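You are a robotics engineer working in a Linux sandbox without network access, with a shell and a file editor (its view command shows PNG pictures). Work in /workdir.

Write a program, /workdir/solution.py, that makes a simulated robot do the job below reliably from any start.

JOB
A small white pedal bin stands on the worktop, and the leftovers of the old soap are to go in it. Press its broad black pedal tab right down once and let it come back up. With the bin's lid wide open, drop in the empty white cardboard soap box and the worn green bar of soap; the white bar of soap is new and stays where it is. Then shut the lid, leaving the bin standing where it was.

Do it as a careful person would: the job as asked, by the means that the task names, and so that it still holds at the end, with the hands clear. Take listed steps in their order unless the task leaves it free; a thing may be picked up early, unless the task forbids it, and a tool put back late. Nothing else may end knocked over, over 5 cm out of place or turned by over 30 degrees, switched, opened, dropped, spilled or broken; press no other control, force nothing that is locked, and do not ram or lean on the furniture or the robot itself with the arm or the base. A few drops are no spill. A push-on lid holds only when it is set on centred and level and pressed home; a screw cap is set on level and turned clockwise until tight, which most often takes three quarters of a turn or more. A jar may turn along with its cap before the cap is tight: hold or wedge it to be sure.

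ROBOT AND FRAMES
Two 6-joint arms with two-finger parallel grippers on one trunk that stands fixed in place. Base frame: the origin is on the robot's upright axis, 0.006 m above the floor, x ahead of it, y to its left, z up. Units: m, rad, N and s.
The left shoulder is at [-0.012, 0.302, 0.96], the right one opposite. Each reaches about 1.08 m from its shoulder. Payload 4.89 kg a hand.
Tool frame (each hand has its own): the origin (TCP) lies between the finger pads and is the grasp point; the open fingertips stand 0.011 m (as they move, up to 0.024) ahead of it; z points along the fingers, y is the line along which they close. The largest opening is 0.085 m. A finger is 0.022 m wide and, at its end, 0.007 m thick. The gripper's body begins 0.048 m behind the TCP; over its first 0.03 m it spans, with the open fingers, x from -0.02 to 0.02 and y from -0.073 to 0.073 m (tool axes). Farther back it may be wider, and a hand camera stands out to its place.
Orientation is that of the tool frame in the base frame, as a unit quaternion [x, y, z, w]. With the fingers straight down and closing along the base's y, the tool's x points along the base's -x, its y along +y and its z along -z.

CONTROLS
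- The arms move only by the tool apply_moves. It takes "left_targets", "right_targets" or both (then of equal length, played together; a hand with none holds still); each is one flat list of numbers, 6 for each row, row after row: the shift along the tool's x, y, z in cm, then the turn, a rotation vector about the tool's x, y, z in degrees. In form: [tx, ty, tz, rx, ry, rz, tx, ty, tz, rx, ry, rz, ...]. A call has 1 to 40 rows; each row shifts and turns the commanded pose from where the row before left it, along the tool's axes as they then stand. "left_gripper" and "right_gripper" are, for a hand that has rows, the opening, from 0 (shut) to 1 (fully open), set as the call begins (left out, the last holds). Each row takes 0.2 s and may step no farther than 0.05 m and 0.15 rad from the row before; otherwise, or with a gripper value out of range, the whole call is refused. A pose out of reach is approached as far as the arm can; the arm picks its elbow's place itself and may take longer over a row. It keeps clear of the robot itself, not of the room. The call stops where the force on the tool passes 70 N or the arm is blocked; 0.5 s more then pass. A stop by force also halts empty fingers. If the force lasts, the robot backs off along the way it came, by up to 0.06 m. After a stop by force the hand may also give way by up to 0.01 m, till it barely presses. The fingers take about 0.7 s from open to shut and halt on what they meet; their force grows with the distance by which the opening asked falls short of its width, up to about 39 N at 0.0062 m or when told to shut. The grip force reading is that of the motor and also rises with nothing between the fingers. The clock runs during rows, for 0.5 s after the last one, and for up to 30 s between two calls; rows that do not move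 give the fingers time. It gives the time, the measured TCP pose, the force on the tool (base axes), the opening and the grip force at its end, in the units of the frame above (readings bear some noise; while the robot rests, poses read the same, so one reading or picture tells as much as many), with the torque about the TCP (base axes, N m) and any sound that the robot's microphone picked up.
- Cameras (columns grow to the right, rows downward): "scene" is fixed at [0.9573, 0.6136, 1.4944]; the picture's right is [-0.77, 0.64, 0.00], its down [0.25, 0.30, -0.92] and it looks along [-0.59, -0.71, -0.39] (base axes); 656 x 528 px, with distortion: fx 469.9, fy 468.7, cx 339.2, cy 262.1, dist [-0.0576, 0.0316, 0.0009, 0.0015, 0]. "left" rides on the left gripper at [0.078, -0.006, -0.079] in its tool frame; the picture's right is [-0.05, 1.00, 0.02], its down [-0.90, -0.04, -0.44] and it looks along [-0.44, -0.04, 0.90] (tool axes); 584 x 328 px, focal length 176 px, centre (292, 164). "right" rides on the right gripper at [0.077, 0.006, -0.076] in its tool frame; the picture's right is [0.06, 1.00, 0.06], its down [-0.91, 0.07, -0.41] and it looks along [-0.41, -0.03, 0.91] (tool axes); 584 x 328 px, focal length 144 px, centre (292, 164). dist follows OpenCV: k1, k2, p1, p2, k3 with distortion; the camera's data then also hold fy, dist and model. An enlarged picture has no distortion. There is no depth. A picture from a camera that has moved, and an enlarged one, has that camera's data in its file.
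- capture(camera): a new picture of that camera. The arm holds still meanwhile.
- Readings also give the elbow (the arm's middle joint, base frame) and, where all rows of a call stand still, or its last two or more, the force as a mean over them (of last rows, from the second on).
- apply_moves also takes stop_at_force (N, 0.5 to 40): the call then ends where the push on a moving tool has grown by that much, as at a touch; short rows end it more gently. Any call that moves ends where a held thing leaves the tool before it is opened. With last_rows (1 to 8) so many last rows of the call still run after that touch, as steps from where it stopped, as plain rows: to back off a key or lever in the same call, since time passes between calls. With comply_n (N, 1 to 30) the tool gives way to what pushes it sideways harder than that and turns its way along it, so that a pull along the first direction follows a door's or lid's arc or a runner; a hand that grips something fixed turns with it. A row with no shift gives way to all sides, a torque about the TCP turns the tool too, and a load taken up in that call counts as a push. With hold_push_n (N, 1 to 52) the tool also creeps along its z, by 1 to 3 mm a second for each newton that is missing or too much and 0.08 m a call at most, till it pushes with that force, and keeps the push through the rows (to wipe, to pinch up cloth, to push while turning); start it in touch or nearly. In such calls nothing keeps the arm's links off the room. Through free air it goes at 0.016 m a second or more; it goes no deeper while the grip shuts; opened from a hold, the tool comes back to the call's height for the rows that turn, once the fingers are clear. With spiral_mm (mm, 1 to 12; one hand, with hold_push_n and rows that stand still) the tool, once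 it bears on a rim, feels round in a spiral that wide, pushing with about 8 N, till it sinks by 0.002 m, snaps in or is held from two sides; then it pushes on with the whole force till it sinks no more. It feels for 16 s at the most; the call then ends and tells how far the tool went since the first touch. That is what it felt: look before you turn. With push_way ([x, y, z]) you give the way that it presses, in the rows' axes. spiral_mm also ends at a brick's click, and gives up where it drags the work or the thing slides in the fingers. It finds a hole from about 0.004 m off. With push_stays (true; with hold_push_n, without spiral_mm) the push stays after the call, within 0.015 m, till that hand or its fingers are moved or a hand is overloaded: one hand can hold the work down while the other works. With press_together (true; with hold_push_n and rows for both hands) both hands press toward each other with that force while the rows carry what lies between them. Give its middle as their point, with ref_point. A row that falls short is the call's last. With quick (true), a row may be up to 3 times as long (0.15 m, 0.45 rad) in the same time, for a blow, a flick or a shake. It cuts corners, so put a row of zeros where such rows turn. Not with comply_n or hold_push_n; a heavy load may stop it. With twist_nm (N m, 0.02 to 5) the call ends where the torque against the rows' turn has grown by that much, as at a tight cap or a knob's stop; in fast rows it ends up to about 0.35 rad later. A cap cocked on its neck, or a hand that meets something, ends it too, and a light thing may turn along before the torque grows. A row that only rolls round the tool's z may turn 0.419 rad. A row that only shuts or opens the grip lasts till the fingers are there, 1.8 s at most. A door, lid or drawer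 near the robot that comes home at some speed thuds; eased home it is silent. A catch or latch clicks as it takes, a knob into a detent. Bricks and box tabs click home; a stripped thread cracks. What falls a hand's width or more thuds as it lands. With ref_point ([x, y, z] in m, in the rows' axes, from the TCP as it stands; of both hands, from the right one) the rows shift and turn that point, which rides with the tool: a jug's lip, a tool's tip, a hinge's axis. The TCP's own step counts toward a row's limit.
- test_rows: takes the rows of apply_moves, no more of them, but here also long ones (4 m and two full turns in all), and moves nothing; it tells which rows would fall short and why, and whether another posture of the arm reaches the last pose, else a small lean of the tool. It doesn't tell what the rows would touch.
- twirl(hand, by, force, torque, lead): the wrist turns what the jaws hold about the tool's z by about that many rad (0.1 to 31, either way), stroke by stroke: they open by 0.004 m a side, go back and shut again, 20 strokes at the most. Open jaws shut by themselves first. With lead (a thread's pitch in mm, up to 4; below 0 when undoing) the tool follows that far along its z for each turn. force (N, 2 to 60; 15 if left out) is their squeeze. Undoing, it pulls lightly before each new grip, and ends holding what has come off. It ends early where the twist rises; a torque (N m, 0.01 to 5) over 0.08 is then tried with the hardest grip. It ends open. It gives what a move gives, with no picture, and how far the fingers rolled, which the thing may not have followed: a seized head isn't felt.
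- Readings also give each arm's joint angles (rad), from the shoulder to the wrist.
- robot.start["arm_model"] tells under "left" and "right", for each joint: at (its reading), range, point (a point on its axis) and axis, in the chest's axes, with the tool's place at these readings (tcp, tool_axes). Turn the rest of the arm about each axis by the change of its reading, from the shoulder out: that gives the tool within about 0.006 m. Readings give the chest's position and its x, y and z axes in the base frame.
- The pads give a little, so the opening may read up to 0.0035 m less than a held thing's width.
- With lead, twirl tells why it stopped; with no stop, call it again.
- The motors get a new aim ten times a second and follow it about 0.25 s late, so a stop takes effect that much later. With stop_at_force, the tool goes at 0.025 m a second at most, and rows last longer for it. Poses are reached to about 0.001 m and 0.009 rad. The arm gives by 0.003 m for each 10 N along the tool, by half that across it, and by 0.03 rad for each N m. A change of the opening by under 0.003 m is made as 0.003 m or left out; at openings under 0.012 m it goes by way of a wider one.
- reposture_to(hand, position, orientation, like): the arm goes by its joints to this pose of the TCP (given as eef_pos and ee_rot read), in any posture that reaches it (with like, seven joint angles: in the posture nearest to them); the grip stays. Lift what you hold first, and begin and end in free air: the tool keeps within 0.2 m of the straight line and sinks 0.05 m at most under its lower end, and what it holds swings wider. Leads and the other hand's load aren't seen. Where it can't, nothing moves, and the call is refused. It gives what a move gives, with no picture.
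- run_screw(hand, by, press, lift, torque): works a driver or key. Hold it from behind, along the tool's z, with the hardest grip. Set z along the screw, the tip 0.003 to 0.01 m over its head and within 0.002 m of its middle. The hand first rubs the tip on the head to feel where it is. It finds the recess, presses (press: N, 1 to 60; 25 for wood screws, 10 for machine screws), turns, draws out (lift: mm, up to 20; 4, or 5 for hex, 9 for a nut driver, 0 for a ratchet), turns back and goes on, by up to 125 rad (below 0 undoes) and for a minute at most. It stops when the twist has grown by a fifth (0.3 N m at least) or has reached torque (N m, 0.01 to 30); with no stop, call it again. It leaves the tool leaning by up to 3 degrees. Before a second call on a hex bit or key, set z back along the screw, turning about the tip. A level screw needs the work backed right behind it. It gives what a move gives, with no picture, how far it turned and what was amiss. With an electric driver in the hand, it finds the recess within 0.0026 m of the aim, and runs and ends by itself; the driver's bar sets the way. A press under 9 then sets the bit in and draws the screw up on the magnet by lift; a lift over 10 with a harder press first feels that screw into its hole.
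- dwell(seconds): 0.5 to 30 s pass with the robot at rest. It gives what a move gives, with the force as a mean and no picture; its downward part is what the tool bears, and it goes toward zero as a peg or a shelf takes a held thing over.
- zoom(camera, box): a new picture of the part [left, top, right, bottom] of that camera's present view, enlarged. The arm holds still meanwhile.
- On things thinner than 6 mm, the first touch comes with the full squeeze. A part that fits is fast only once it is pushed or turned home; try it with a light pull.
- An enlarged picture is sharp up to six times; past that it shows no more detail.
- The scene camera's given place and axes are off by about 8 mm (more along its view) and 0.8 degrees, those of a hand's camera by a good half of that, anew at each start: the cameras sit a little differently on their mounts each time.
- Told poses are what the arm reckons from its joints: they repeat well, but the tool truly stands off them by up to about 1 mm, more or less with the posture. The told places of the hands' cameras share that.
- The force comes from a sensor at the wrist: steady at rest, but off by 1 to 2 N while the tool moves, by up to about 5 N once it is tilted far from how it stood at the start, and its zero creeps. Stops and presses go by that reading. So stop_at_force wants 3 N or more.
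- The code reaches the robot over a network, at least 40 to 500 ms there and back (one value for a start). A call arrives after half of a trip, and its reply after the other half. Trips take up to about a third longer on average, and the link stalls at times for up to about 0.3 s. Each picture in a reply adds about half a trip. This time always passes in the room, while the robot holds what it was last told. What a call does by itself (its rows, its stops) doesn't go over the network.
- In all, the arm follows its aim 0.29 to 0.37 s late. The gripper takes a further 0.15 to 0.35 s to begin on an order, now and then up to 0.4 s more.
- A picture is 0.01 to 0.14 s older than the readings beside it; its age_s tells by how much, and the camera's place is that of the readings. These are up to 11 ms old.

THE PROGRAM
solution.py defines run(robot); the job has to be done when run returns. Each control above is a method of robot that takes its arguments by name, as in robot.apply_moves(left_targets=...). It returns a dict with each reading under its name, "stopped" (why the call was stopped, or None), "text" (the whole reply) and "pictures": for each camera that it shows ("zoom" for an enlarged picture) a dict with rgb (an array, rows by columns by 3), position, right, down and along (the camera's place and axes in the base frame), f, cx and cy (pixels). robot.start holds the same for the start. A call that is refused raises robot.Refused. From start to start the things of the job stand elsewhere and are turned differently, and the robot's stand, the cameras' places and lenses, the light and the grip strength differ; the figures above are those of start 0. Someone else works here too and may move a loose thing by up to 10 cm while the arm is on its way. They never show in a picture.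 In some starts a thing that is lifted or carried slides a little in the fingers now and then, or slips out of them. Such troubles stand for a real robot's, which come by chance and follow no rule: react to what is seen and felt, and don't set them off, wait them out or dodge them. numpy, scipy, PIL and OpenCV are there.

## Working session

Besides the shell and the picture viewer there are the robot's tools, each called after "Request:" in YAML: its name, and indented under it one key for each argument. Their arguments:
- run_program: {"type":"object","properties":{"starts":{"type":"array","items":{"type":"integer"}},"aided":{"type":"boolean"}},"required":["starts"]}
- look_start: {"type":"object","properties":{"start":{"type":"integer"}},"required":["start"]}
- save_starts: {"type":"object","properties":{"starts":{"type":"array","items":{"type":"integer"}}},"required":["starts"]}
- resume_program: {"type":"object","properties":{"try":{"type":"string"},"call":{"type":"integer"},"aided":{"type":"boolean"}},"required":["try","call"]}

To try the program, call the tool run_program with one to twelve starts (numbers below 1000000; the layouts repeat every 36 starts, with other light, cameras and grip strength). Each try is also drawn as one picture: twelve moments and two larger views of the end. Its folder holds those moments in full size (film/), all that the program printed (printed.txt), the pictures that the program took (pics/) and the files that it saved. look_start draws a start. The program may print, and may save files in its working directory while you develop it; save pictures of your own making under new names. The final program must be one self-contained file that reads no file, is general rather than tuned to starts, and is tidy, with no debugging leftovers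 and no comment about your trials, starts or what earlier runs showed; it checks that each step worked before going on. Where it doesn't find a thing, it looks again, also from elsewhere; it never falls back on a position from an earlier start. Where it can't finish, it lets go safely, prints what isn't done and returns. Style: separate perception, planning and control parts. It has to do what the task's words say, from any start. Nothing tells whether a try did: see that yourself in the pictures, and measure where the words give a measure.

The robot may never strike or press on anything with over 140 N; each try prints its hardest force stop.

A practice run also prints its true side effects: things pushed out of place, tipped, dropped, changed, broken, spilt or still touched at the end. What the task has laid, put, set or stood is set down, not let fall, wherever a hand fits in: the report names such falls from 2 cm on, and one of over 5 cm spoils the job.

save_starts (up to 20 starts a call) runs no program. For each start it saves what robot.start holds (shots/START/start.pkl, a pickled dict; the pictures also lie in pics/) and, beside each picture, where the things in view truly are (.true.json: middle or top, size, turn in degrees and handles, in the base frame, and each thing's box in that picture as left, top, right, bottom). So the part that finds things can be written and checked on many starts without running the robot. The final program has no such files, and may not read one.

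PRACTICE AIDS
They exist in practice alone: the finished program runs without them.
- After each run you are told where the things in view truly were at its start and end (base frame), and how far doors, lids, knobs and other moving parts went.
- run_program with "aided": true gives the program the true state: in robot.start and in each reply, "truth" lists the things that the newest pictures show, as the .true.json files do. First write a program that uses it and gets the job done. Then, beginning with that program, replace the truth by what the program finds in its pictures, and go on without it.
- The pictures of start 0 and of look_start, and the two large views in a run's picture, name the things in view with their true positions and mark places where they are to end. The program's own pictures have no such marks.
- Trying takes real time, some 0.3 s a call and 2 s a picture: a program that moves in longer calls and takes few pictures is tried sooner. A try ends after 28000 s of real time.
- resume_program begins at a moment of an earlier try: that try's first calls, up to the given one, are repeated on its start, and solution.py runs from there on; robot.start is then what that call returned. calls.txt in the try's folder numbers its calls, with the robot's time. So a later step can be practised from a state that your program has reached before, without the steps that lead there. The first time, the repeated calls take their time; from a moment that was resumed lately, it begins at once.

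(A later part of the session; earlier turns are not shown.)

View /workdir/dev/m1.png

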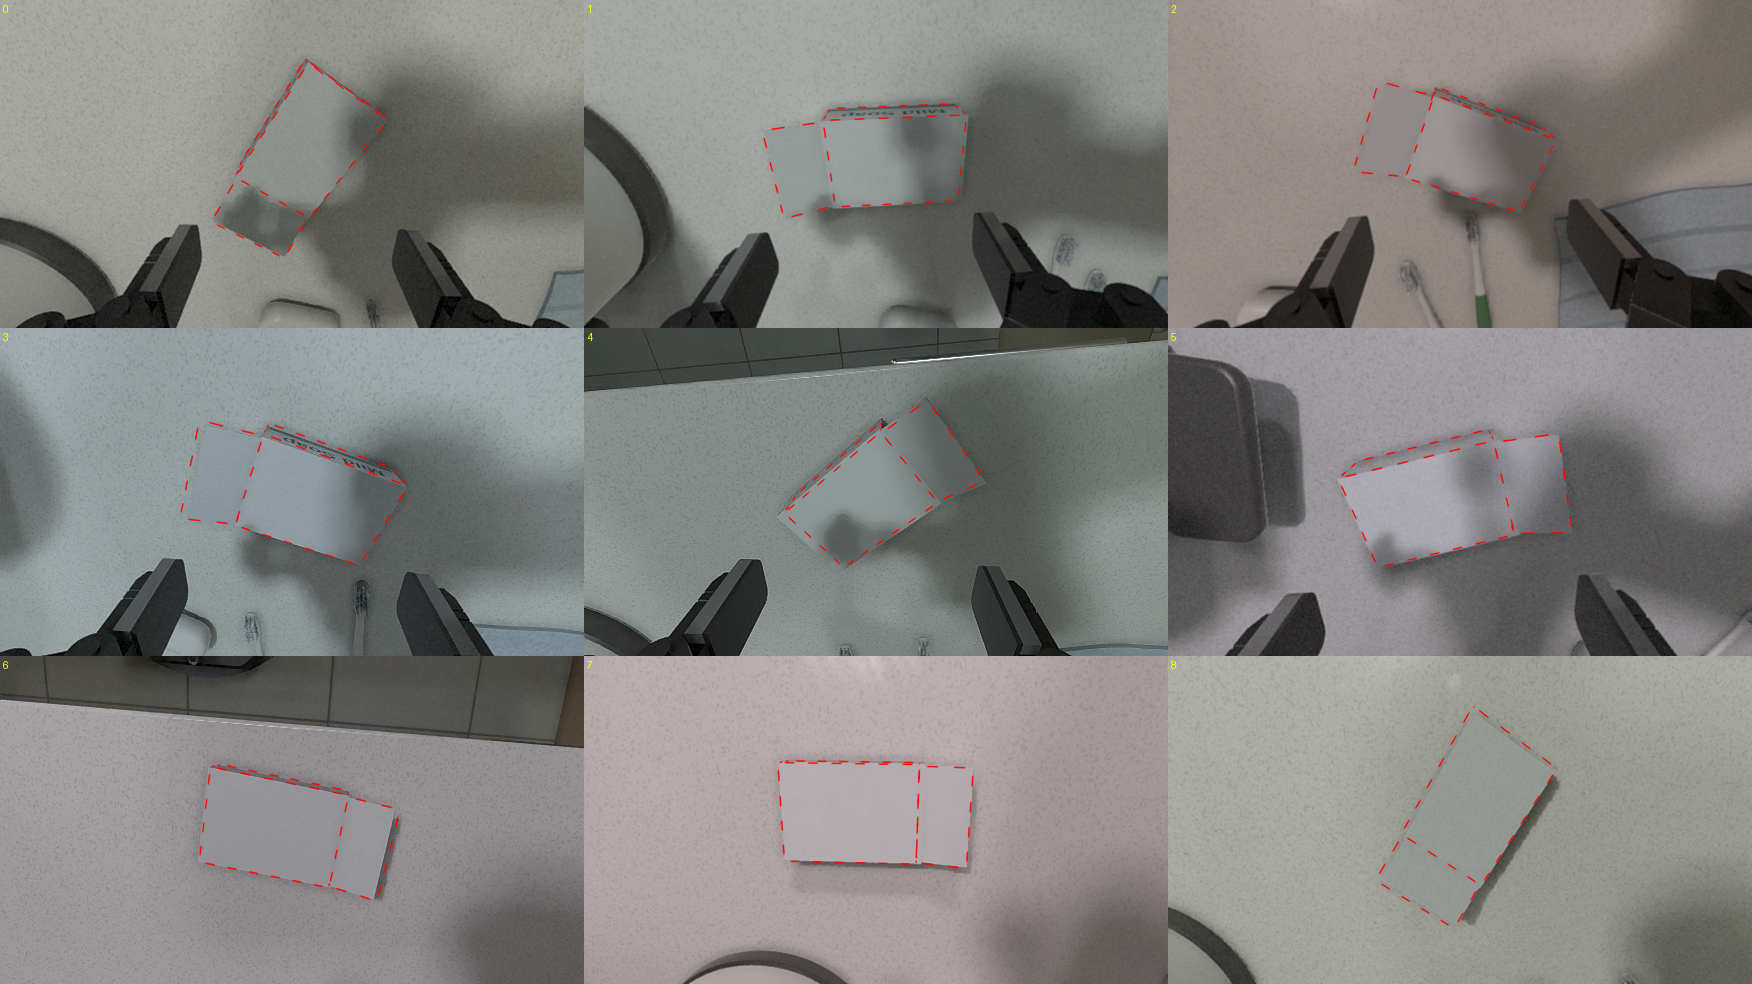

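```bash
cd /workdir && ls . src dev runs && cat src/a_head.py
```

```text
.:
dev
pics
runs
shots
solution.py
src
start0

dev:
common.py
fing.py
geo.py
lib0.py
m1.png
m2.png
mont.py
show.py
t1.py
tab.py
top.py

runs:
002_start0
003_start7
004_start7
005_start1
005_start13
005_start14
005_start2
005_start4
005_start5
005_start7
005_start9
006_start7
007_start14
007_start39
007_start4
007_start46
007_start55
007_start7

src:
a_head.py
b_perception.py
"""Put the empty soap box and the worn green soap into the pedal bin.

One hand presses the pedal while the other waits to take over the raised lid,
which would sink shut again, and swings it back until it stays open.  The two
leftovers are dropped in and the lid is tipped shut onto its damper.

Parts: geometry, shapes, perception, planning, control, the job.
"""
import itertools
from dataclasses import dataclass, field, replace

import cv2
import numpy as np
from scipy import ndimage
from scipy.sparse.csgraph import dijkstra
from scipy.spatial.distance import cdist
from scipy.spatial.transform import Rotation

# =============================================================================
# Geometry
# =============================================================================

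AHEAD, LEFTWARD, UP = np.eye(3)
HANDS = ("left", "right")
SIDE = {"left": 1.0, "right": -1.0}
OTHER = {"left": "right", "right": "left"}
DEGREE = np.pi / 180


def unit(vector):
    return vector / np.linalg.norm(vector, axis=-1, keepdims=True)


def turn(axis, angle):
    return Rotation.from_rotvec(np.asarray(axis) * angle).as_matrix()


def heading(yaw):
    return np.stack([np.cos(yaw), np.sin(yaw), np.zeros_like(yaw)], axis=-1)


def grid(*axes):
    """All combinations of the given coordinates, one point to a row."""
    return np.stack(np.meshgrid(*axes, indexing="ij"), axis=-1).reshape(-1, len(axes)).astype(float)


@dataclass(frozen=True)
class Frame:
    """A place and three axes (the columns), both given in the base frame."""

    origin: np.ndarray
    axes: np.ndarray

    @classmethod
    def level(cls, origin, yaw):
        return cls(np.array(origin, float), turn(UP, yaw))

    def world(self, points):
        return self.origin + np.asarray(points) @ self.axes.T

    def local(self, points):
        return (np.asarray(points) - self.origin) @ self.axes

    def shifted(self, shift):
        return Frame(self.origin + shift, self.axes)

    def carrying(self, inner):
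        """The frame that is `inner` as seen from this one."""
        return Frame(self.world(inner.origin), self.axes @ inner.axes)

    def relative(self, outer):
        """The frame `outer` as seen from this one."""
        return Frame(self.local(outer.origin), self.axes.T @ outer.axes)

    def distance(self, other):
        return float(np.linalg.norm(other.origin - self.origin))

    def angle(self, other):
        return float(Rotation.from_matrix(self.axes.T @ other.axes).magnitude())


def circle(radius, height, count=36):
    return radius * heading(np.arange(count) * 2 * np.pi / count) + height * UP


def corners(block):
    return grid(*np.transpose(block))


def rounded(block, radius):
    """Points round a block whose four upright edges are rounded off."""
    core = corners(block + np.array([[radius, radius, 0], [-radius, -radius, 0]]))
    return (core[:, None] + circle(radius, 0, 12)).reshape(-1, 3)


def outside_by(*excesses):
    """Signed distance to a solid from the amounts by which its extents are exceeded."""
    excess = np.stack(np.broadcast_arrays(*excesses))
    return np.sqrt((np.maximum(excess, 0) ** 2).sum(axis=0)) + np.minimum(excess.max(axis=0), 0)


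def block_distance(points, block):
    excess = np.abs(points - block.mean(axis=0)) - (block[1] - block[0]) / 2
    return outside_by(*np.moveaxis(excess, -1, 0))


def tube_distance(points, radius, bottom, top, bore=-np.inf):
    spread, height = np.hypot(points[..., 0], points[..., 1]), points[..., 2]
    return outside_by(np.maximum(spread - radius, bore - spread), np.maximum(height - top, bottom - height))


def behind_block(points, eye, block):
    """Whether a block, taken a little smaller, hides the points from the eye."""
    crossings = ((block + [[0.0004], [-0.0004]])[:, None] - points) / (eye - points + 1e-9)
    return np.maximum(crossings.min(axis=0).max(axis=1), 0) < crossings.max(axis=0).min(axis=1)


def behind_cylinder(points, eye, radius, bottom, top):
    """Whether an upright cylinder about the origin hides the points from the eye."""
    ray = eye - points + 1e-9
    square = (ray[:, :2] ** 2).sum(axis=1)
    middle = -(points[:, :2] * ray[:, :2]).sum(axis=1) / square
    half = np.sqrt(np.maximum(middle ** 2 - ((points[:, :2] ** 2).sum(axis=1) - radius ** 2) / square, 0))
    ends = (np.array([[bottom], [top]]) - points[:, 2]) / ray[:, 2]
    return np.maximum(np.maximum(middle - half, ends.min(axis=0)), 0) < np.minimum(middle + half, ends.max(axis=0))


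# =============================================================================
# Shapes (m).  A block is its lowest and its highest corner.
# =============================================================================

# The bin, from the middle of its foot, with x toward the pedal.
BIN_RADIUS = 0.095
WALL_RADIUS = 0.093
MOUTH_RADIUS = 0.085
FOOT_HEIGHT = 0.025
BAND_HEIGHT = 0.216
RIM_HEIGHT = 0.225
PEDAL = np.array([[0.0955, -0.046, 0.0345], [0.145, 0.046, 0.044]])
PEDAL_STROKE = 0.0225
HINGE_BLOCK = np.array([[-0.098, -0.035, 0.193], [-0.088, 0.035, 0.235]])
HINGE = np.array([-0.0955, 0.0, 0.229])

# Its lid, in the same coordinates while it is shut.
LID_BOTTOM, LID_SHOULDER, LID_TOP = 0.228, 0.237, 0.261
LID_TAB = np.array([[0.085, -0.036, 0.229], [0.115, 0.036, 0.235]])
LID_ON_PEDAL = 68 * DEGREE
LID_WIDE_OPEN = 94 * DEGREE

# The soap box, from the middle of its body, with x toward the open flap.
BOX_HALF = np.array([0.0445, 0.031, 0.0165])
BOX_BODY = np.array([-BOX_HALF, BOX_HALF])
FLAP = np.array([[0.0, -0.030, -0.0005], [0.035, 0.030, 0.0005]])
FLAP_FOLD = Frame(BOX_HALF * [1, 0, 1], turn(LEFTWARD, -23 * DEGREE))

SOAP_HALF = np.array([0.0395, 0.0255, 0.011])

# The water jug, which may stand close to the soap.
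JUG_FOOT_RADIUS, JUG_RADIUS, JUG_HEIGHT, JUG_HANDLE_REACH = 0.042, 0.052, 0.125, 0.092

# A finger pad; shut fingers reach farther ahead of the TCP than open ones.
PAD_HALF_WIDTH, PAD_THICKNESS, PAD_LENGTH = 0.011, 0.0075, 0.0375
FULL_OPENING = 0.085


def tip_reach(opening):
    """How far the fingertips stand ahead of the TCP at this opening."""
    return np.sqrt(0.0575 ** 2 - (opening / 2 - 0.0055) ** 2) - 0.033


def lid_frame(bin_frame, angle):
    swing = turn(LEFTWARD, -angle)
    return bin_frame.carrying(Frame(HINGE - swing @ HINGE, swing))
```

```bash
cd /workdir && cat src/b_perception.py
```

```text
# =============================================================================
# Perception
# =============================================================================

STRONG_EDGE, FAINT_EDGE = 0.6, 0.05  # steps in log brightness: black on white, white on white


@dataclass(frozen=True)
class Outline:
    """Short straight pieces of a thing's edges.

    A piece that is `signed` runs clockwise round something dark in the picture;
    of the others it isn't known which side is the brighter.
    """

    ends: np.ndarray
    signed: np.ndarray

    @classmethod
    def along(cls, polyline, spacing, signed):
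        run = np.r_[0, np.cumsum(np.linalg.norm(np.diff(polyline, axis=0), axis=1))]
        stations = np.linspace(0, run[-1], max(1, round(run[-1] / spacing)) + 1)
        points = np.column_stack([np.interp(stations, run, column) for column in np.transpose(polyline)])
        return cls(np.stack([points[:-1], points[1:]], axis=1), np.full(len(points) - 1, signed))

    @classmethod
    def joined(cls, outlines):
        return cls(np.concatenate([o.ends for o in outlines]), np.concatenate([o.signed for o in outlines]))

    @property
    def middles(self):
        return self.ends.mean(axis=1)

    def without(self, hidden):
        return Outline(self.ends[~hidden], self.signed[~hidden])


@dataclass(frozen=True)
class Sighting:
    """Where a thing was seen, and how well (0 to 1) it matched."""

    frame: Frame
    score: float


def best_of(sightings, least=-np.inf):
    return max((s for s in sightings if s and s.score >= least), key=lambda s: s.score, default=None)


class View:
    """A picture without distortion, and the camera that took it."""

    def __init__(self, picture, shift=0.0, blockers=()):
        self.rgb = picture["rgb"]
        self.size = np.array(self.rgb.shape[1::-1])
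        self.eye = np.asarray(picture["position"], float) + shift
        self.axes = np.column_stack([picture["right"], picture["down"], picture["along"]])
        self.focal = picture["f"]
        self.centre = np.array([picture["cx"], picture["cy"]]) - 0.5
        self.brightness = np.log(self.rgb.mean(axis=2, dtype=np.float32) + 8)
        self.usable = self._unblocked(blockers)
        self._slopes = {}

    def _unblocked(self, spheres):
        mask = np.zeros(self.rgb.shape[:2], np.float32)
        mask[2:-2, 2:-2] = 1
        for *centre, radius in spheres:
            ring = centre + circle(radius, 0, 12) @ Rotation.align_vectors(centre - self.eye, UP)[0].as_matrix().T
            if self.depth(ring).min() > 0.01:
                cv2.fillConvexPoly(mask, np.round(self.project(ring)).astype(np.int32), 0)
        return mask

    def depth(self, points):
        return (points - self.eye) @ self.axes[:, 2]

    def project(self, points):
        seen = (points - self.eye) @ self.axes
        return self.centre + self.focal * seen[..., :2] / np.maximum(seen[..., 2:], 1e-3)

    def on_level(self, pixels, height):
        """Where the rays through these pixels meet the level plane at this height."""
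        rays = (pixels - self.centre) / self.focal @ self.axes[:, :2].T + self.axes[:, 2]
        return self.eye + rays * (height - self.eye[2]) / np.minimum(rays[..., 2:], -1e-3)

    @staticmethod
    def sample(image, pixels):
        return ndimage.map_coordinates(image, [pixels[..., 1], pixels[..., 0]], order=1)

    def shows(self, points):
        return self.sample(self.usable, self.project(np.atleast_2d(points))) > 0.5

    def slopes(self, blur):
        """The brightness gradient, scaled to read the height of a sharp step."""
        if blur not in self._slopes:
            smooth = cv2.GaussianBlur(self.brightness, (0, 0), blur)
            self._slopes[blur] = [cv2.Sobel(smooth, -1, dx, 1 - dx) * (0.31 * blur) * self.usable for dx in (1, 0)]
        return self._slopes[blur]

    def support(self, ends, signed, blur, step):
        """How well (-1 to 1) the picture shows an edge along each piece."""
        pixels = self.project(ends)
        start, run = pixels[..., :1, :], pixels[..., 1:, :] - pixels[..., :1, :]
        stations = start + run * np.linspace(0.08, 0.92, 6)[:, None]
        dx, dy = (self.sample(slope, stations) for slope in self.slopes(blur))
        along = unit(run + 1e-9)
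        across = ((dx * along[..., 1] - dy * along[..., 0]) / np.sqrt(step ** 2 + dx ** 2 + dy ** 2)).mean(axis=-1)
        return np.where(signed, across, np.abs(across))

    def weights(self, outline):
        """Each piece's share of the outline's length in the picture, counting only what is in view."""
        lengths = np.linalg.norm(np.diff(self.project(outline.ends), axis=1)[:, 0], axis=1)
        lengths = np.where(self.shows(outline.middles), lengths, 0)
        return lengths / max(lengths.sum(), 60.0)

    def match(self, outline, blur, step):
        return float(self.support(outline.ends, outline.signed, blur, step) @ self.weights(outline))

    def silhouette(self, points):
        """The closed line round a convex part, clockwise in the picture."""
        order = cv2.convexHull(self.project(points).astype(np.float32), returnPoints=False)[:, 0]
        return points[np.r_[order, order[0]]]

    def balanced(self):
        """The colours as fractions of the picture's white, which the worktop or the bin supplies."""
        colours = cv2.GaussianBlur(self.rgb.astype(np.float32), (0, 0), 1.2)
        low, high = np.percentile(self.brightness, [70, 97])
        return colours / np.median(colours[(self.brightness >= low) & (self.brightness <= high)], axis=0)


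def climb(score, steps, halvings=3):
    """The offset from zero at which `score`, which takes many offsets at once, peaks."""
    moves = np.unique(grid(*[(0, -step, step) for step in steps]), axis=0)
    moves = moves[np.argsort(np.count_nonzero(moves, axis=1), kind="stable")]
    offset = np.zeros(len(steps))
    for _ in range(halvings):
        for _ in range(8):
            best = int(np.argmax(score(offset + moves)))
            offset = offset + moves[best]
            if best == 0:
                break
        moves = moves / 2
    return offset


def align(view, outline_of, frame, step, slack, free_height=False):
    """Slide and turn a thing, known to about `slack`, until its outline lies on the picture's edges."""
    for blur in (8.0, 4.0, 2.2, 1.3):
        outline = outline_of(view, frame)
        weights = view.weights(outline)
        if not weights.any():
            return Sighting(frame, 0.0)
        middle = np.average(outline.middles, axis=0, weights=weights)
        stride = blur * view.depth(middle) / view.focal
        if stride > slack and blur > 2.2:
            continue
        slides = np.array([AHEAD, LEFTWARD, unit(middle - view.eye)])

        def score(offsets):
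            spins = Rotation.from_rotvec(offsets[:, 3:] * UP).as_matrix()
            ends = np.einsum("nij,pej->npei", spins, outline.ends - frame.origin)
            ends += (frame.origin + offsets[:, :3] @ slides)[:, None, None]
            return view.support(ends, outline.signed, blur, step) @ weights

        offset = climb(score, stride * np.array([0.7, 0.7, 2.0 * free_height, 10.0]))
        frame = Frame(frame.origin + offset[:3] @ slides, turn(UP, offset[3]) @ frame.axes)
    return Sighting(frame, view.match(outline_of(view, frame), 1.3, step))


def peaks(scores, spread, count):
    """Flat indices of the highest local maxima."""
    tops = np.flatnonzero(scores == ndimage.maximum_filter(scores, spread))
    return tops[np.argsort(-scores.ravel()[tops])[:count]]


# ---- The hand's camera ----

def measure_camera_shift(view, tool, opening):
    """How far the camera truly sits from its told place (tool axes), from how it sees the open fingers."""
    tip = tip_reach(opening)
    root = tip - PAD_LENGTH
    lines = []
    for side in (1, -1):
        near, inner, outer = PAD_HALF_WIDTH, side * opening / 2, side * (opening / 2 + PAD_THICKNESS)
        contour = [(-near, inner, root + 0.004), (-near, inner, tip), (near, inner, tip),
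                   (near, outer, tip), (near, outer, tip - 0.008)]
        lines += [pair[::side] for pair in itertools.pairwise(contour)]
        lines.append(((near, inner, root), (near, inner, tip))[::side])
        lines.append(((near, outer, root), (near, inner, root))[::side])
    outline = Outline.joined([Outline.along(tool.world(line), 0.008, True) for line in lines])
    weights = view.weights(outline)

    def score(shifts, blur):
        return view.support(outline.ends - (shifts @ view.axes.T)[:, None, None], True, blur, STRONG_EDGE) @ weights

    across = np.arange(-0.016, 0.0161, 0.002)
    trials = grid(across, across, np.arange(-0.030, 0.0301, 0.003))
    shift = trials[np.argmax(score(trials, 4.0))]
    for blur in (2.2, 1.3):
        shift = shift + climb(lambda offsets: score(shift + offsets, blur), [0.0008] * 3)
    return Sighting(Frame(tool.axes.T @ view.axes @ shift, np.eye(3)), float(score(shift[None], 1.3)[0]))


# ---- The worktop ----

def find_worktop(views, height):
    """The middle of the worktop's front edge, with x toward the wall, and the worktop's depth."""
    yaws, distances = np.arange(-25, 25.1, 0.5) * DEGREE, np.arange(0.2, 1.35, 0.004)
    line = grid(distances, np.linspace(-0.55, 0.55, 45), [height]).reshape(len(distances), -1, 3)
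    rises = np.zeros((len(yaws), len(distances)))
    for view, (row, yaw) in itertools.product(views, enumerate(yaws)):
        pixels = view.project(line @ turn(UP, yaw).T)
        slope = ndimage.gaussian_filter1d(view.sample(view.brightness, pixels), 1.5, axis=0, order=1)
        clear = ndimage.minimum_filter1d(view.sample(view.usable, pixels), 9, axis=0)
        rises[row] += (np.tanh(8 * slope) * clear).mean(axis=1)
    row, front = np.unravel_index(np.argmax(np.where(distances < 0.65, rises, 0)), rises.shape)
    back = np.argmin(np.where(distances > distances[front] + 0.6, rises[row], 0))
    edge = Frame.level(distances[front] * heading(yaws[row]) + height * UP, yaws[row])
    return edge, distances[back] - distances[front]


# ---- The bin ----

LID_SURFACE = np.vstack([circle(BIN_RADIUS, LID_BOTTOM)] + [
    circle(BIN_RADIUS * np.cos(rise), LID_SHOULDER + (LID_TOP - LID_SHOULDER) * np.sin(rise))
    for rise in np.arange(0, 1.5, 0.2)])


def behind_bin(points, eye, frame, lid_angle):
    lid = lid_frame(frame, lid_angle)
    return (behind_cylinder(frame.local(points), frame.local(eye), WALL_RADIUS - 0.0012, 0, RIM_HEIGHT)
            | behind_block(frame.local(points), frame.local(eye), PEDAL + [[0.003, 0.003, 0], [-0.003, -0.003, 0]])
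            | behind_cylinder(lid.local(points), lid.local(eye), BIN_RADIUS - 0.001, LID_BOTTOM, LID_SHOULDER)
            | behind_block(lid.local(points), lid.local(eye), LID_TAB + [[0.002, 0.002, 0], [-0.002, -0.002, 0]]))


def body_outline(view, frame, lid_angle):
    """The visible edges of the bin's black parts that don't move with the lid."""
    band = np.vstack([circle(BIN_RADIUS, BAND_HEIGHT), circle(BIN_RADIUS, RIM_HEIGHT)])
    foot = np.vstack([circle(BIN_RADIUS, 0), circle(BIN_RADIUS, FOOT_HEIGHT)])
    lines = [view.silhouette(frame.world(part)) for part in (band, foot, rounded(PEDAL, 0.01), corners(HINGE_BLOCK))]
    lines.append(view.silhouette(frame.world(circle(WALL_RADIUS, FOOT_HEIGHT)))[::-1])
    outline = Outline.joined([Outline.along(line, 0.012, True) for line in lines])
    lid = lid_frame(frame, lid_angle)
    behind_dome = behind_cylinder(lid.local(outline.middles), lid.local(view.eye), 0.088, LID_SHOULDER, 0.246)
    return outline.without(behind_dome | behind_bin(outline.middles, view.eye, frame, lid_angle))


def lid_outline(view, frame, lid_angle):
    lid = lid_frame(frame, lid_angle)
    outline = Outline.joined([Outline.along(view.silhouette(lid.world(rounded(LID_TAB, 0.005))), 0.010, True),
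                              Outline.along(view.silhouette(lid.world(LID_SURFACE)), 0.018, False)])
    return outline.without(behind_bin(outline.middles, view.eye, frame, lid_angle))


def bin_outline(view, frame, lid_angle):
    return Outline.joined([body_outline(view, frame, lid_angle), lid_outline(view, frame, lid_angle)])


def refine_bin(view, frame, lid_angle, slack=0.012, free_height=False):
    return align(view, lambda v, f: bin_outline(v, f, lid_angle), frame, STRONG_EDGE, slack, free_height)


def propose_bins(views, height, count=3):
    """Places where a white drum seems to stand between two black rings."""
    xs, ys = np.arange(0.3, 0.95, 0.005), np.arange(-0.55, 0.55, 0.005)
    places = grid(xs, ys, [height])
    scores = np.zeros(len(places))
    for view in views:
        lines = cv2.morphologyEx(view.brightness, cv2.MORPH_BLACKHAT, np.ones((9, 9), np.uint8))
        lines = cv2.GaussianBlur(np.minimum(lines, 0.7), (0, 0), 1.5) * view.usable
        dark = np.clip(np.percentile(view.brightness, 90) - 0.5 - view.brightness, 0, 0.7) * view.usable
        bearing = np.arctan2(*(view.eye - places)[:, 1::-1].T)
        facing = places[:, None] + BIN_RADIUS * heading(bearing[:, None] + np.linspace(-1.0, 1.0, 11))

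        def mean_at(image, level):
            return view.sample(image, view.project(facing + level * UP)).mean(axis=1)

        scores += mean_at(lines, FOOT_HEIGHT / 2) + mean_at(lines, (BAND_HEIGHT + RIM_HEIGHT) / 2)
        scores -= np.mean([mean_at(2 * lines + dark, level) for level in (0.09, 0.13, 0.17)], axis=0)
    return places[peaks(scores.reshape(len(xs), len(ys)), 9, count)]


def orient_bin(views, place, lid_angle):
    """The bin at about this place, turned so that pedal, tab and hinge lie on what is black."""
    frames = [Frame.level(place, yaw) for yaw in np.arange(0, 360, 5) * DEGREE]
    scores = np.zeros(len(frames))
    for view in views:
        blur = 4.0 if view.focal / view.depth(place + 0.1 * UP) > 500 else 2.2
        scores += [view.match(bin_outline(view, frame, lid_angle), blur, STRONG_EDGE) for frame in frames]
    return [frames[index] for index in peaks(scores, 7, 3)]


def fit_bin(views, frame, lid_angle, free_height):
    """The mean of what the views that show the bin well make of it."""
    fits = [refine_bin(view, frame, lid_angle, 0.02, free_height) for view in views]
    best = best_of(fits)
    agreeing = [f.frame for f in fits if f.score >= 0.7 * best.score and f.frame.distance(best.frame) < 0.025
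                and f.frame.angle(best.frame) < 0.15] or [best.frame]
    mean = Frame(np.mean([f.origin for f in agreeing], axis=0),
                 Rotation.from_matrix([f.axes for f in agreeing]).mean().as_matrix())
    return Sighting(mean, float(np.mean([f.score for f in fits])))


def find_bin(views, height, lid_angle, free_height):
    return best_of(fit_bin(views, frame, lid_angle, free_height)
                   for place in propose_bins(views, height) for frame in orient_bin(views, place, lid_angle))


def measure_lid(view, frame):
    """The lid's angle, and how well the picture bears it out."""
    angles = np.arange(0, 98, 1.0) * DEGREE
    scores = [view.match(lid_outline(view, frame, angle), 4.0, STRONG_EDGE / 2) for angle in angles]
    return angles[np.argmax(scores)], max(scores)


# ---- The soap box ----

BOX_EDGES = [(a, b) for a, b in itertools.combinations(corners(BOX_BODY), 2) if np.count_nonzero(a != b) == 1]
BOX_EDGES += itertools.pairwise(FLAP_FOLD.world(corners(FLAP)[[0, 4, 6, 2]] * [1, 1, 0]))
BOX_PIECES = Outline.joined([Outline.along(np.array(edge), 0.016, False) for edge in BOX_EDGES])
BOX_LYING = (np.eye(3),)
BOX_TUMBLED = (turn(AHEAD, np.pi / 2), turn(AHEAD, -np.pi / 2), turn(LEFTWARD, -np.pi / 2),
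               turn(LEFTWARD, -6.5 * DEGREE) @ turn(AHEAD, np.pi))


def box_outline(view, frame):
    outline = Outline(frame.world(BOX_PIECES.ends), BOX_PIECES.signed)
    flap = frame.carrying(FLAP_FOLD)
    return outline.without(behind_block(frame.local(outline.middles), frame.local(view.eye), BOX_BODY)
                           | behind_block(flap.local(outline.middles), flap.local(view.eye), FLAP))


def level_patch(view, region, height, cell):
    """A region (x and y ranges) of a level plane as a picture: its points and their pixels in the view."""
    xs, ys = (np.arange(low, high, cell) for low, high in region)
    points = grid(xs, ys, [height]).reshape(len(xs), len(ys), 3)
    return points, view.project(points)


def propose_rectangles(view, region, height, half, count, cell=0.002):
    """Frames at which a level rectangle with these half sides has an edge along each of its sides."""
    points, pixels = level_patch(view, region, height, cell)
    blur = max(0.7, 0.5 * cell * view.focal / (view.eye[2] - height))
    patch = view.sample(cv2.GaussianBlur(view.brightness, (0, 0), blur), pixels)
    slopes = np.stack([ndimage.gaussian_filter(patch, 1.0, order=order) for order in ((1, 0), (0, 1))], axis=-1)
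    slopes /= np.sqrt((slopes ** 2).sum(axis=-1, keepdims=True) + (FAINT_EDGE / 3) ** 2)
    slopes *= ndimage.minimum_filter(view.sample(view.usable, pixels), 7)[..., None]
    yaws = np.arange(0, 180, 4) * DEGREE
    scores = np.zeros((len(yaws),) + patch.shape, np.float32)
    for (layer, yaw), axis in itertools.product(enumerate(yaws), (0, 1)):
        across, along = turn(UP, yaw)[:2, axis], turn(UP, yaw)[:2, 1 - axis]
        reach = int(half[1 - axis] / cell)
        stroke = np.zeros((2 * reach + 1,) * 2, np.float32)
        np.add.at(stroke, tuple(np.round(reach + np.outer(along, np.arange(-reach, reach + 1))).astype(int)), 1)
        edge = np.sqrt(np.abs(cv2.filter2D(slopes @ across.astype(np.float32), -1, stroke / stroke.sum())))
        for sign in (1, -1):
            rows, columns = sign * across * half[axis] / cell
            scores[layer] += cv2.warpAffine(edge, np.array([[1, 0, columns], [0, 1, rows]]), patch.shape[::-1])
    best_yaw = yaws[scores.argmax(axis=0)].ravel()
    return [Frame.level(points.reshape(-1, 3)[i], best_yaw[i]) for i in peaks(scores.max(axis=0), 9, count)]


def find_box(view, region, height, attitudes=BOX_LYING):
    """The best match for the box in a region of the worktop, resting in one of the given attitudes."""
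    guesses = []
    for attitude in attitudes:
        half = np.abs(np.round(attitude)) @ BOX_HALF
        middle = -(BOX_PIECES.ends @ attitude.T)[..., 2].min()
        for top in propose_rectangles(view, region, height + middle + half[2], half, 8):
            guesses += [Frame(top.origin - half[2] * UP, top.axes @ turn(UP, flip) @ attitude) for flip in (0, np.pi)]
    guesses = [frame for frame in guesses if view.shows(frame.world(BOX_PIECES.middles)).mean() > 0.7]
    guesses.sort(key=lambda frame: -view.match(box_outline(view, frame), 2.2, FAINT_EDGE))
    return best_of(align(view, box_outline, frame, FAINT_EDGE, 0.003) for frame in guesses[:4 + 2 * len(attitudes)])


# ---- The green soap ----

def green_mask(view):
    red, green, blue = np.moveaxis(view.balanced(), -1, 0)
    mask = (green > 1.3 * red + 0.015) & (green > 1.15 * blue + 0.015) & (view.usable > 0)
    return cv2.morphologyEx(mask.astype(np.uint8), cv2.MORPH_OPEN, np.ones((3, 3), np.uint8))


def find_soap(view, region, height):
    """The green patch in a region of the worktop that best has the soap's size."""
    sightings = []
    for contour in cv2.findContours(green_mask(view), cv2.RETR_EXTERNAL, cv2.CHAIN_APPROX_SIMPLE)[0]:
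        hull = cv2.convexHull(contour)
        if cv2.contourArea(contour) < max(40, 0.7 * cv2.contourArea(hull)):
            continue
        rim = view.on_level(hull[:, 0].astype(float), height + SOAP_HALF[2])
        moments = cv2.moments(rim[:, :2].astype(np.float32) * 1000)
        middle = np.array([moments["m10"], moments["m01"]]) / max(moments["m00"], 1e-9) / 1000
        yaw = np.arctan2(2 * moments["mu11"], moments["mu20"] - moments["mu02"]) / 2
        frame = Frame.level([*middle, height + SOAP_HALF[2]], yaw)
        misfit = np.abs(np.ptp(frame.local(rim), axis=0)[:2] / (2 * SOAP_HALF[:2]) - 1).max()
        if all(low <= value <= high for value, (low, high) in zip(middle, region)):
            sightings.append(Sighting(frame, 1 - 2 * misfit))
    return best_of(sightings)
```

```bash
cd /workdir && cat dev/common.py dev/t1.py dev/lib0.py solution.py
```

```text
import pickle,glob,sys,time,os
sys.path.insert(0,'/workdir/dev');from mont import mont
for _f in sorted(glob.glob('/workdir/src/[a-e]_*.py')):exec(compile(open(_f).read(),_f,'exec'))
def tool_of(p,h):
    S=p['state'];return Frame(np.array(S[h+'_eef_pos']),Rotation.from_quat(S[h+'_ee_rot']).as_matrix())
def true_bin(T):
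    t=T['pedal bin'];return Frame.level([*t['centre'][:2],t['foot_top_z'][0]],(t['yaw']-90)*DEGREE)
def yaw(f):return np.degrees(np.arctan2(f.axes[1,0],f.axes[0,0]))
def err(f,t,m=360):return np.round(np.r_[(f.origin-t.origin)*1000,(yaw(f)-yaw(t)+m/2)%m-m/2],1).tolist()
def draw(v,*outs):
    im=(255*(v.rgb/255.)**0.7).astype('u1')
    for o in outs:
        for a in v.project(o.ends):cv2.line(im,*[tuple(np.round(np.clip(x,-1e4,1e4)*16).astype(int).tolist()) for x in (a[0]*.7+a[1]*.3,a[0]*.3+a[1]*.7)],(255,0,0),1,cv2.LINE_AA,4)
    return im
from common import *
ims=[];REG=((0.28,0.9),(-0.75,0.75))
for f in sorted(glob.glob('runs/007_*/log.pkl'))+sorted(glob.glob('runs/005_*/log.pkl')):
    P={p['tag']:p for p in pickle.load(open(f,'rb'))};T=P['start']['truth'];tb=true_bin(T);sh={}
    print(f[5:-8],end=' ')
    for h in HANDS:
        sh[h]=0
        if 'fingers_'+h in P:
            p=P['fingers_'+h];tool=tool_of(p,h);s=measure_camera_shift(View(p),tool,p['state'][h+'_width']);sh[h]=tool.axes@s.frame.origin;print(np.round(sh[h]*1000,1),round(s.score,2),end=' ')
    W=[View(P['survey_'+h],sh[h]) for h in HANDS];t=time.time()
    b=find_bin(W,0.84,0,True);print('\n  bin',err(b.frame,tb),round(b.score,2),round(time.time()-t,1),end=' ')
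    for h in HANDS:
        v=View(P['bin_'+h],sh[h]);s=refine_bin(v,b.frame,0,0.02,True);print(err(s.frame,tb),round(s.score,2),end=' ')
    z=tb.origin[2];e,d=find_worktop(W,z);print('top',e.origin[0].round(3),yaw(e).round(1),round(d,3))
    tx=Frame.level(T['empty soap box']['centre'],T['empty soap box']['yaw']*DEGREE);tx=tx.shifted(tx.axes@[-0.016,0,-0.007])
    for tag in('survey_left','tile_left','box'):
        v=View(P[tag],sh['left']);t=time.time();s=find_box(v,REG,z);print('  box',err(s.frame,tx),round(s.score,2),round(time.time()-t,1),end=' ')
    ims.append(draw(v,box_outline(v,s.frame)))
    s=find_box(View(P['tile_right'],sh['right']),((0.28,0.9),(-0.75,0)),z);print('false',round(s.score,2),end=' ')
    ts=Frame.level(T['bar of soap']['centre'],T['bar of soap']['yaw']*DEGREE)
    s=find_soap(View(P['tile_right'],sh['right']),REG,z);print('soap',s and (err(s.frame,ts,180),round(float(s.score),2)))
mont(ims[:9],'dev/m1.png',3,1)
import numpy as np, pickle, cv2
from scipy.spatial.transform import Rotation as Rot
def down(yaw):
    # fingers down; tool x (camera side) points along the heading yaw
    x=np.array([np.cos(yaw),np.sin(yaw),0]);z=np.array([0,0,-1.])
    return np.column_stack([x,np.cross(z,x),z])
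class B:
    def __init__(s,robot):
        s.r=robot;s.last=robot.start;s.log=[]
        s.truth={t['name']:t for t in robot.start.get('truth',[])}
    def upd(s,r):
        if 'left_eef_pos' in r: s.last=r
        for t in r.get('truth',[]) or []: s.truth[t['name']]=t
        return r
    def pose(s,h):
        return np.array(s.last[h+'_eef_pos']),Rot.from_quat(s.last[h+'_ee_rot']).as_matrix()
    def rows(s,h,way,step=0.04,turn=0.12):
        p0,R0=s.pose(h);out=[]
        for p,R in way:
            p=np.array(p);rv=Rot.from_matrix(R0.T@R).as_rotvec()
            n=int(max(1,np.ceil(np.linalg.norm(p-p0)/step),np.ceil(np.linalg.norm(rv)/turn)))
            for k in range(n):
                Rk=R0@Rot.from_rotvec(rv*k/n).as_matrix()
                out.append(np.r_[Rk.T@(p-p0)/n*100,np.degrees(rv/n)])
            p0,R0=p,R
        return np.array(out)
    def move(s,h,way,step=0.04,turn=0.12,grip=None,**kw):
        rows=s.rows(h,way,step,turn)
        for i in range(0,len(rows),40):
            a={h+'_targets':[float(v) for v in rows[i:i+40].ravel()]}
            if grip is not None:a[h+'_gripper']=grip
            r=s.upd(s.r.apply_moves(**a,**kw))
            print('move',h,'t',r['time_s'],r[h+'_eef_pos'],'err',np.round(np.array(r[h+'_eef_pos'])-way[-1][0],4),'F',r[h+'_contact_force'],'w',r[h+'_width'],r[h+'_finger_force'],'stop',r['stopped'],'q',r[h+'_joint angles'],list(r['pictures']), r.get('sound'))
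            if r['stopped']:break
        return r
    def keep(s,r,tag):
        for c,p in r['pictures'].items():
            s.log.append(dict(p,tag=tag,cam=c,truth=dict(s.truth)))
        pickle.dump(s.log,open('log.pkl','wb'))
    def cap(s,c,tag=''):
        r=s.upd(s.r.capture(camera=c));s.keep(r,tag);return r['pictures'][c]
    def zoom(s,c,box,tag=''):
        r=s.upd(s.r.zoom(camera=c,box=[int(v) for v in box]));s.keep(r,tag);return r
    def zoom_at(s,c,pic,P,rad,tag=''):
        d=np.array(P)-pic['position'];z=d@pic['along']
        u=pic['cx']+pic['f']*d@pic['right']/z;v=pic['cy']+pic['f']*d@pic['down']/z;r=pic['f']*rad/z
        H,W=pic['rgb'].shape[:2]
        return s.zoom(c,[max(0,u-r),max(0,v-r),min(W,u+r),min(H,v+r)],tag)
import numpy as np, pickle, cv2
from scipy.spatial.transform import Rotation as Rot
def down(yaw):
    # fingers down; tool x (camera side) points along the heading yaw
    x=np.array([np.cos(yaw),np.sin(yaw),0]);z=np.array([0,0,-1.])
    return np.column_stack([x,np.cross(z,x),z])
class B:
    def __init__(s,robot):
        s.r=robot;s.last=robot.start;s.log=[]
        s.truth={t['name']:t for t in robot.start.get('truth',[])}
    def upd(s,r):
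        if 'left_eef_pos' in r: s.last=r
        for t in r.get('truth',[]) or []: s.truth[t['name']]=t
        return r
    def pose(s,h):
        return np.array(s.last[h+'_eef_pos']),Rot.from_quat(s.last[h+'_ee_rot']).as_matrix()
    def rows(s,h,way,step=0.04,turn=0.12):
        p0,R0=s.pose(h);out=[]
        for p,R in way:
            p=np.array(p);rv=Rot.from_matrix(R0.T@R).as_rotvec()
            n=int(max(1,np.ceil(np.linalg.norm(p-p0)/step),np.ceil(np.linalg.norm(rv)/turn)))
            for k in range(n):
                Rk=R0@Rot.from_rotvec(rv*k/n).as_matrix()
                out.append(np.r_[Rk.T@(p-p0)/n*100,np.degrees(rv/n)])
            p0,R0=p,R
        return np.array(out)
    def move(s,h,way,step=0.04,turn=0.12,grip=None,**kw):
        rows=s.rows(h,way,step,turn)
        for i in range(0,len(rows),40):
            a={h+'_targets':[float(v) for v in rows[i:i+40].ravel()]}
            if grip is not None:a[h+'_gripper']=grip
            r=s.upd(s.r.apply_moves(**a,**kw))
            pass
            if r['stopped']:break
        return r
    def keep(s,r,tag):
        for c,p in r['pictures'].items():
            s.log.append(dict(p,tag=tag,cam=c,truth=dict(s.truth),state={k:v for k,v in s.last.items() if k not in('pictures','truth')}))
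        pickle.dump(s.log,open('log.pkl','wb'))
    def cap(s,c,tag=''):
        r=s.upd(s.r.capture(camera=c));s.keep(r,tag);return r['pictures'][c]
    def zoom(s,c,box,tag=''):
        r=s.upd(s.r.zoom(camera=c,box=[int(v) for v in box]));s.keep(r,tag);return r
    def zoom_at(s,c,pic,P,rad,tag=''):
        d=np.array(P)-pic['position'];z=d@pic['along']
        u=pic['cx']+pic['f']*d@pic['right']/z;v=pic['cy']+pic['f']*d@pic['down']/z;r=pic['f']*rad/z
        H,W=pic['rgb'].shape[:2]
        return s.zoom(c,[max(0,u-r),max(0,v-r),min(W,u+r),min(H,v+r)],tag)
def zoom_pts(b,c,pic,P,tag):
    d=np.array(P)-pic['position'];z=d@pic['along']
    u=pic['cx']+pic['f']*d@pic['right']/z;v=pic['cy']+pic['f']*d@pic['down']/z
    H,W=pic['rgb'].shape[:2]
    return b.zoom(c,[max(0,u.min()),max(0,v.min()),min(W,u.max()),min(H,v.max())],tag)
def run(robot):
    b=B(robot);T=b.truth
    b.keep(robot.start,'start')
    c=np.array(T['pedal bin']['centre'])
    bx=np.array(T['empty soap box']['centre'])
    for h,s in (('left',1),('right',-1)):
        b.move(h,[([0.48,0.33*s,1.33],down(np.pi))])
    for h,s in (('left',1),('right',-1)):
        p=b.cap(h,'survey_'+h)
        P,R=b.pose(h)
        zoom_pts(b,h,p,[P+R@[x,y,z] for x in(-0.02,0.025) for y in(-0.06,0.06) for z in(-0.02,0.02)],'fingers_'+h)
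        zoom_pts(b,h,p,[[x,s*y,0.84] for x in (0.3,0.85) for y in (0,0.65)],'tile_'+h)
        zoom_pts(b,h,p,[c+[0.15*np.cos(a),0.15*np.sin(a),z] for a in np.arange(8)*np.pi/4 for z in (-0.11,0.12)],'bin_'+h)
    b.move('left',[(bx+[0.0,0.0,0.1],down(np.pi))])
    p=b.cap('left','near_left');b.zoom_at('left',p,bx,0.11,'box')
```

```bash
cd /workdir && cat dev/show.py dev/mont.py; python3 dev/show.py survey_left,bin_left,fingers_left 3 1 runs/007_start4 runs/007_start46 runs/007_start39
```

```text
import pickle,glob,numpy as np,cv2,sys
sys.path.insert(0,'dev');from mont import mont
tags=sys.argv[1].split(',');ims=[];lab=[]
for f in sys.argv[4:]:
    for p in pickle.load(open(f+'/log.pkl','rb')):
        if p['tag'] in tags: ims.append(p['rgb']);lab.append(f[5:]+' '+p['tag']+' f%.0f'%p['f'])
mont(ims,'dev/m1.png',int(sys.argv[2]),float(sys.argv[3]),lab)
import sys
from PIL import Image, ImageDraw
def mont(files,out,cols=3,scale=1.0,labels=None):
    ims=[Image.open(f).convert('RGB') if isinstance(f,str) else Image.fromarray(f) for f in files]
    ims=[i.resize((int(i.width*scale),int(i.height*scale)),Image.LANCZOS) for i in ims]
    w=max(i.width for i in ims);h=max(i.height for i in ims)
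    rows=(len(ims)+cols-1)//cols
    M=Image.new('RGB',(w*cols,h*rows))
    for k,i in enumerate(ims):
        ImageDraw.Draw(i).text((3,3),str(labels[k] if labels else (files[k][-40:] if isinstance(files[k],str) else k)),fill=(255,255,0))
        M.paste(i,(k%cols*w,k//cols*h))
    M.save(out)
if __name__=='__main__':
    mont(sys.argv[4:],sys.argv[1],int(sys.argv[2]),float(sys.argv[3]))
```

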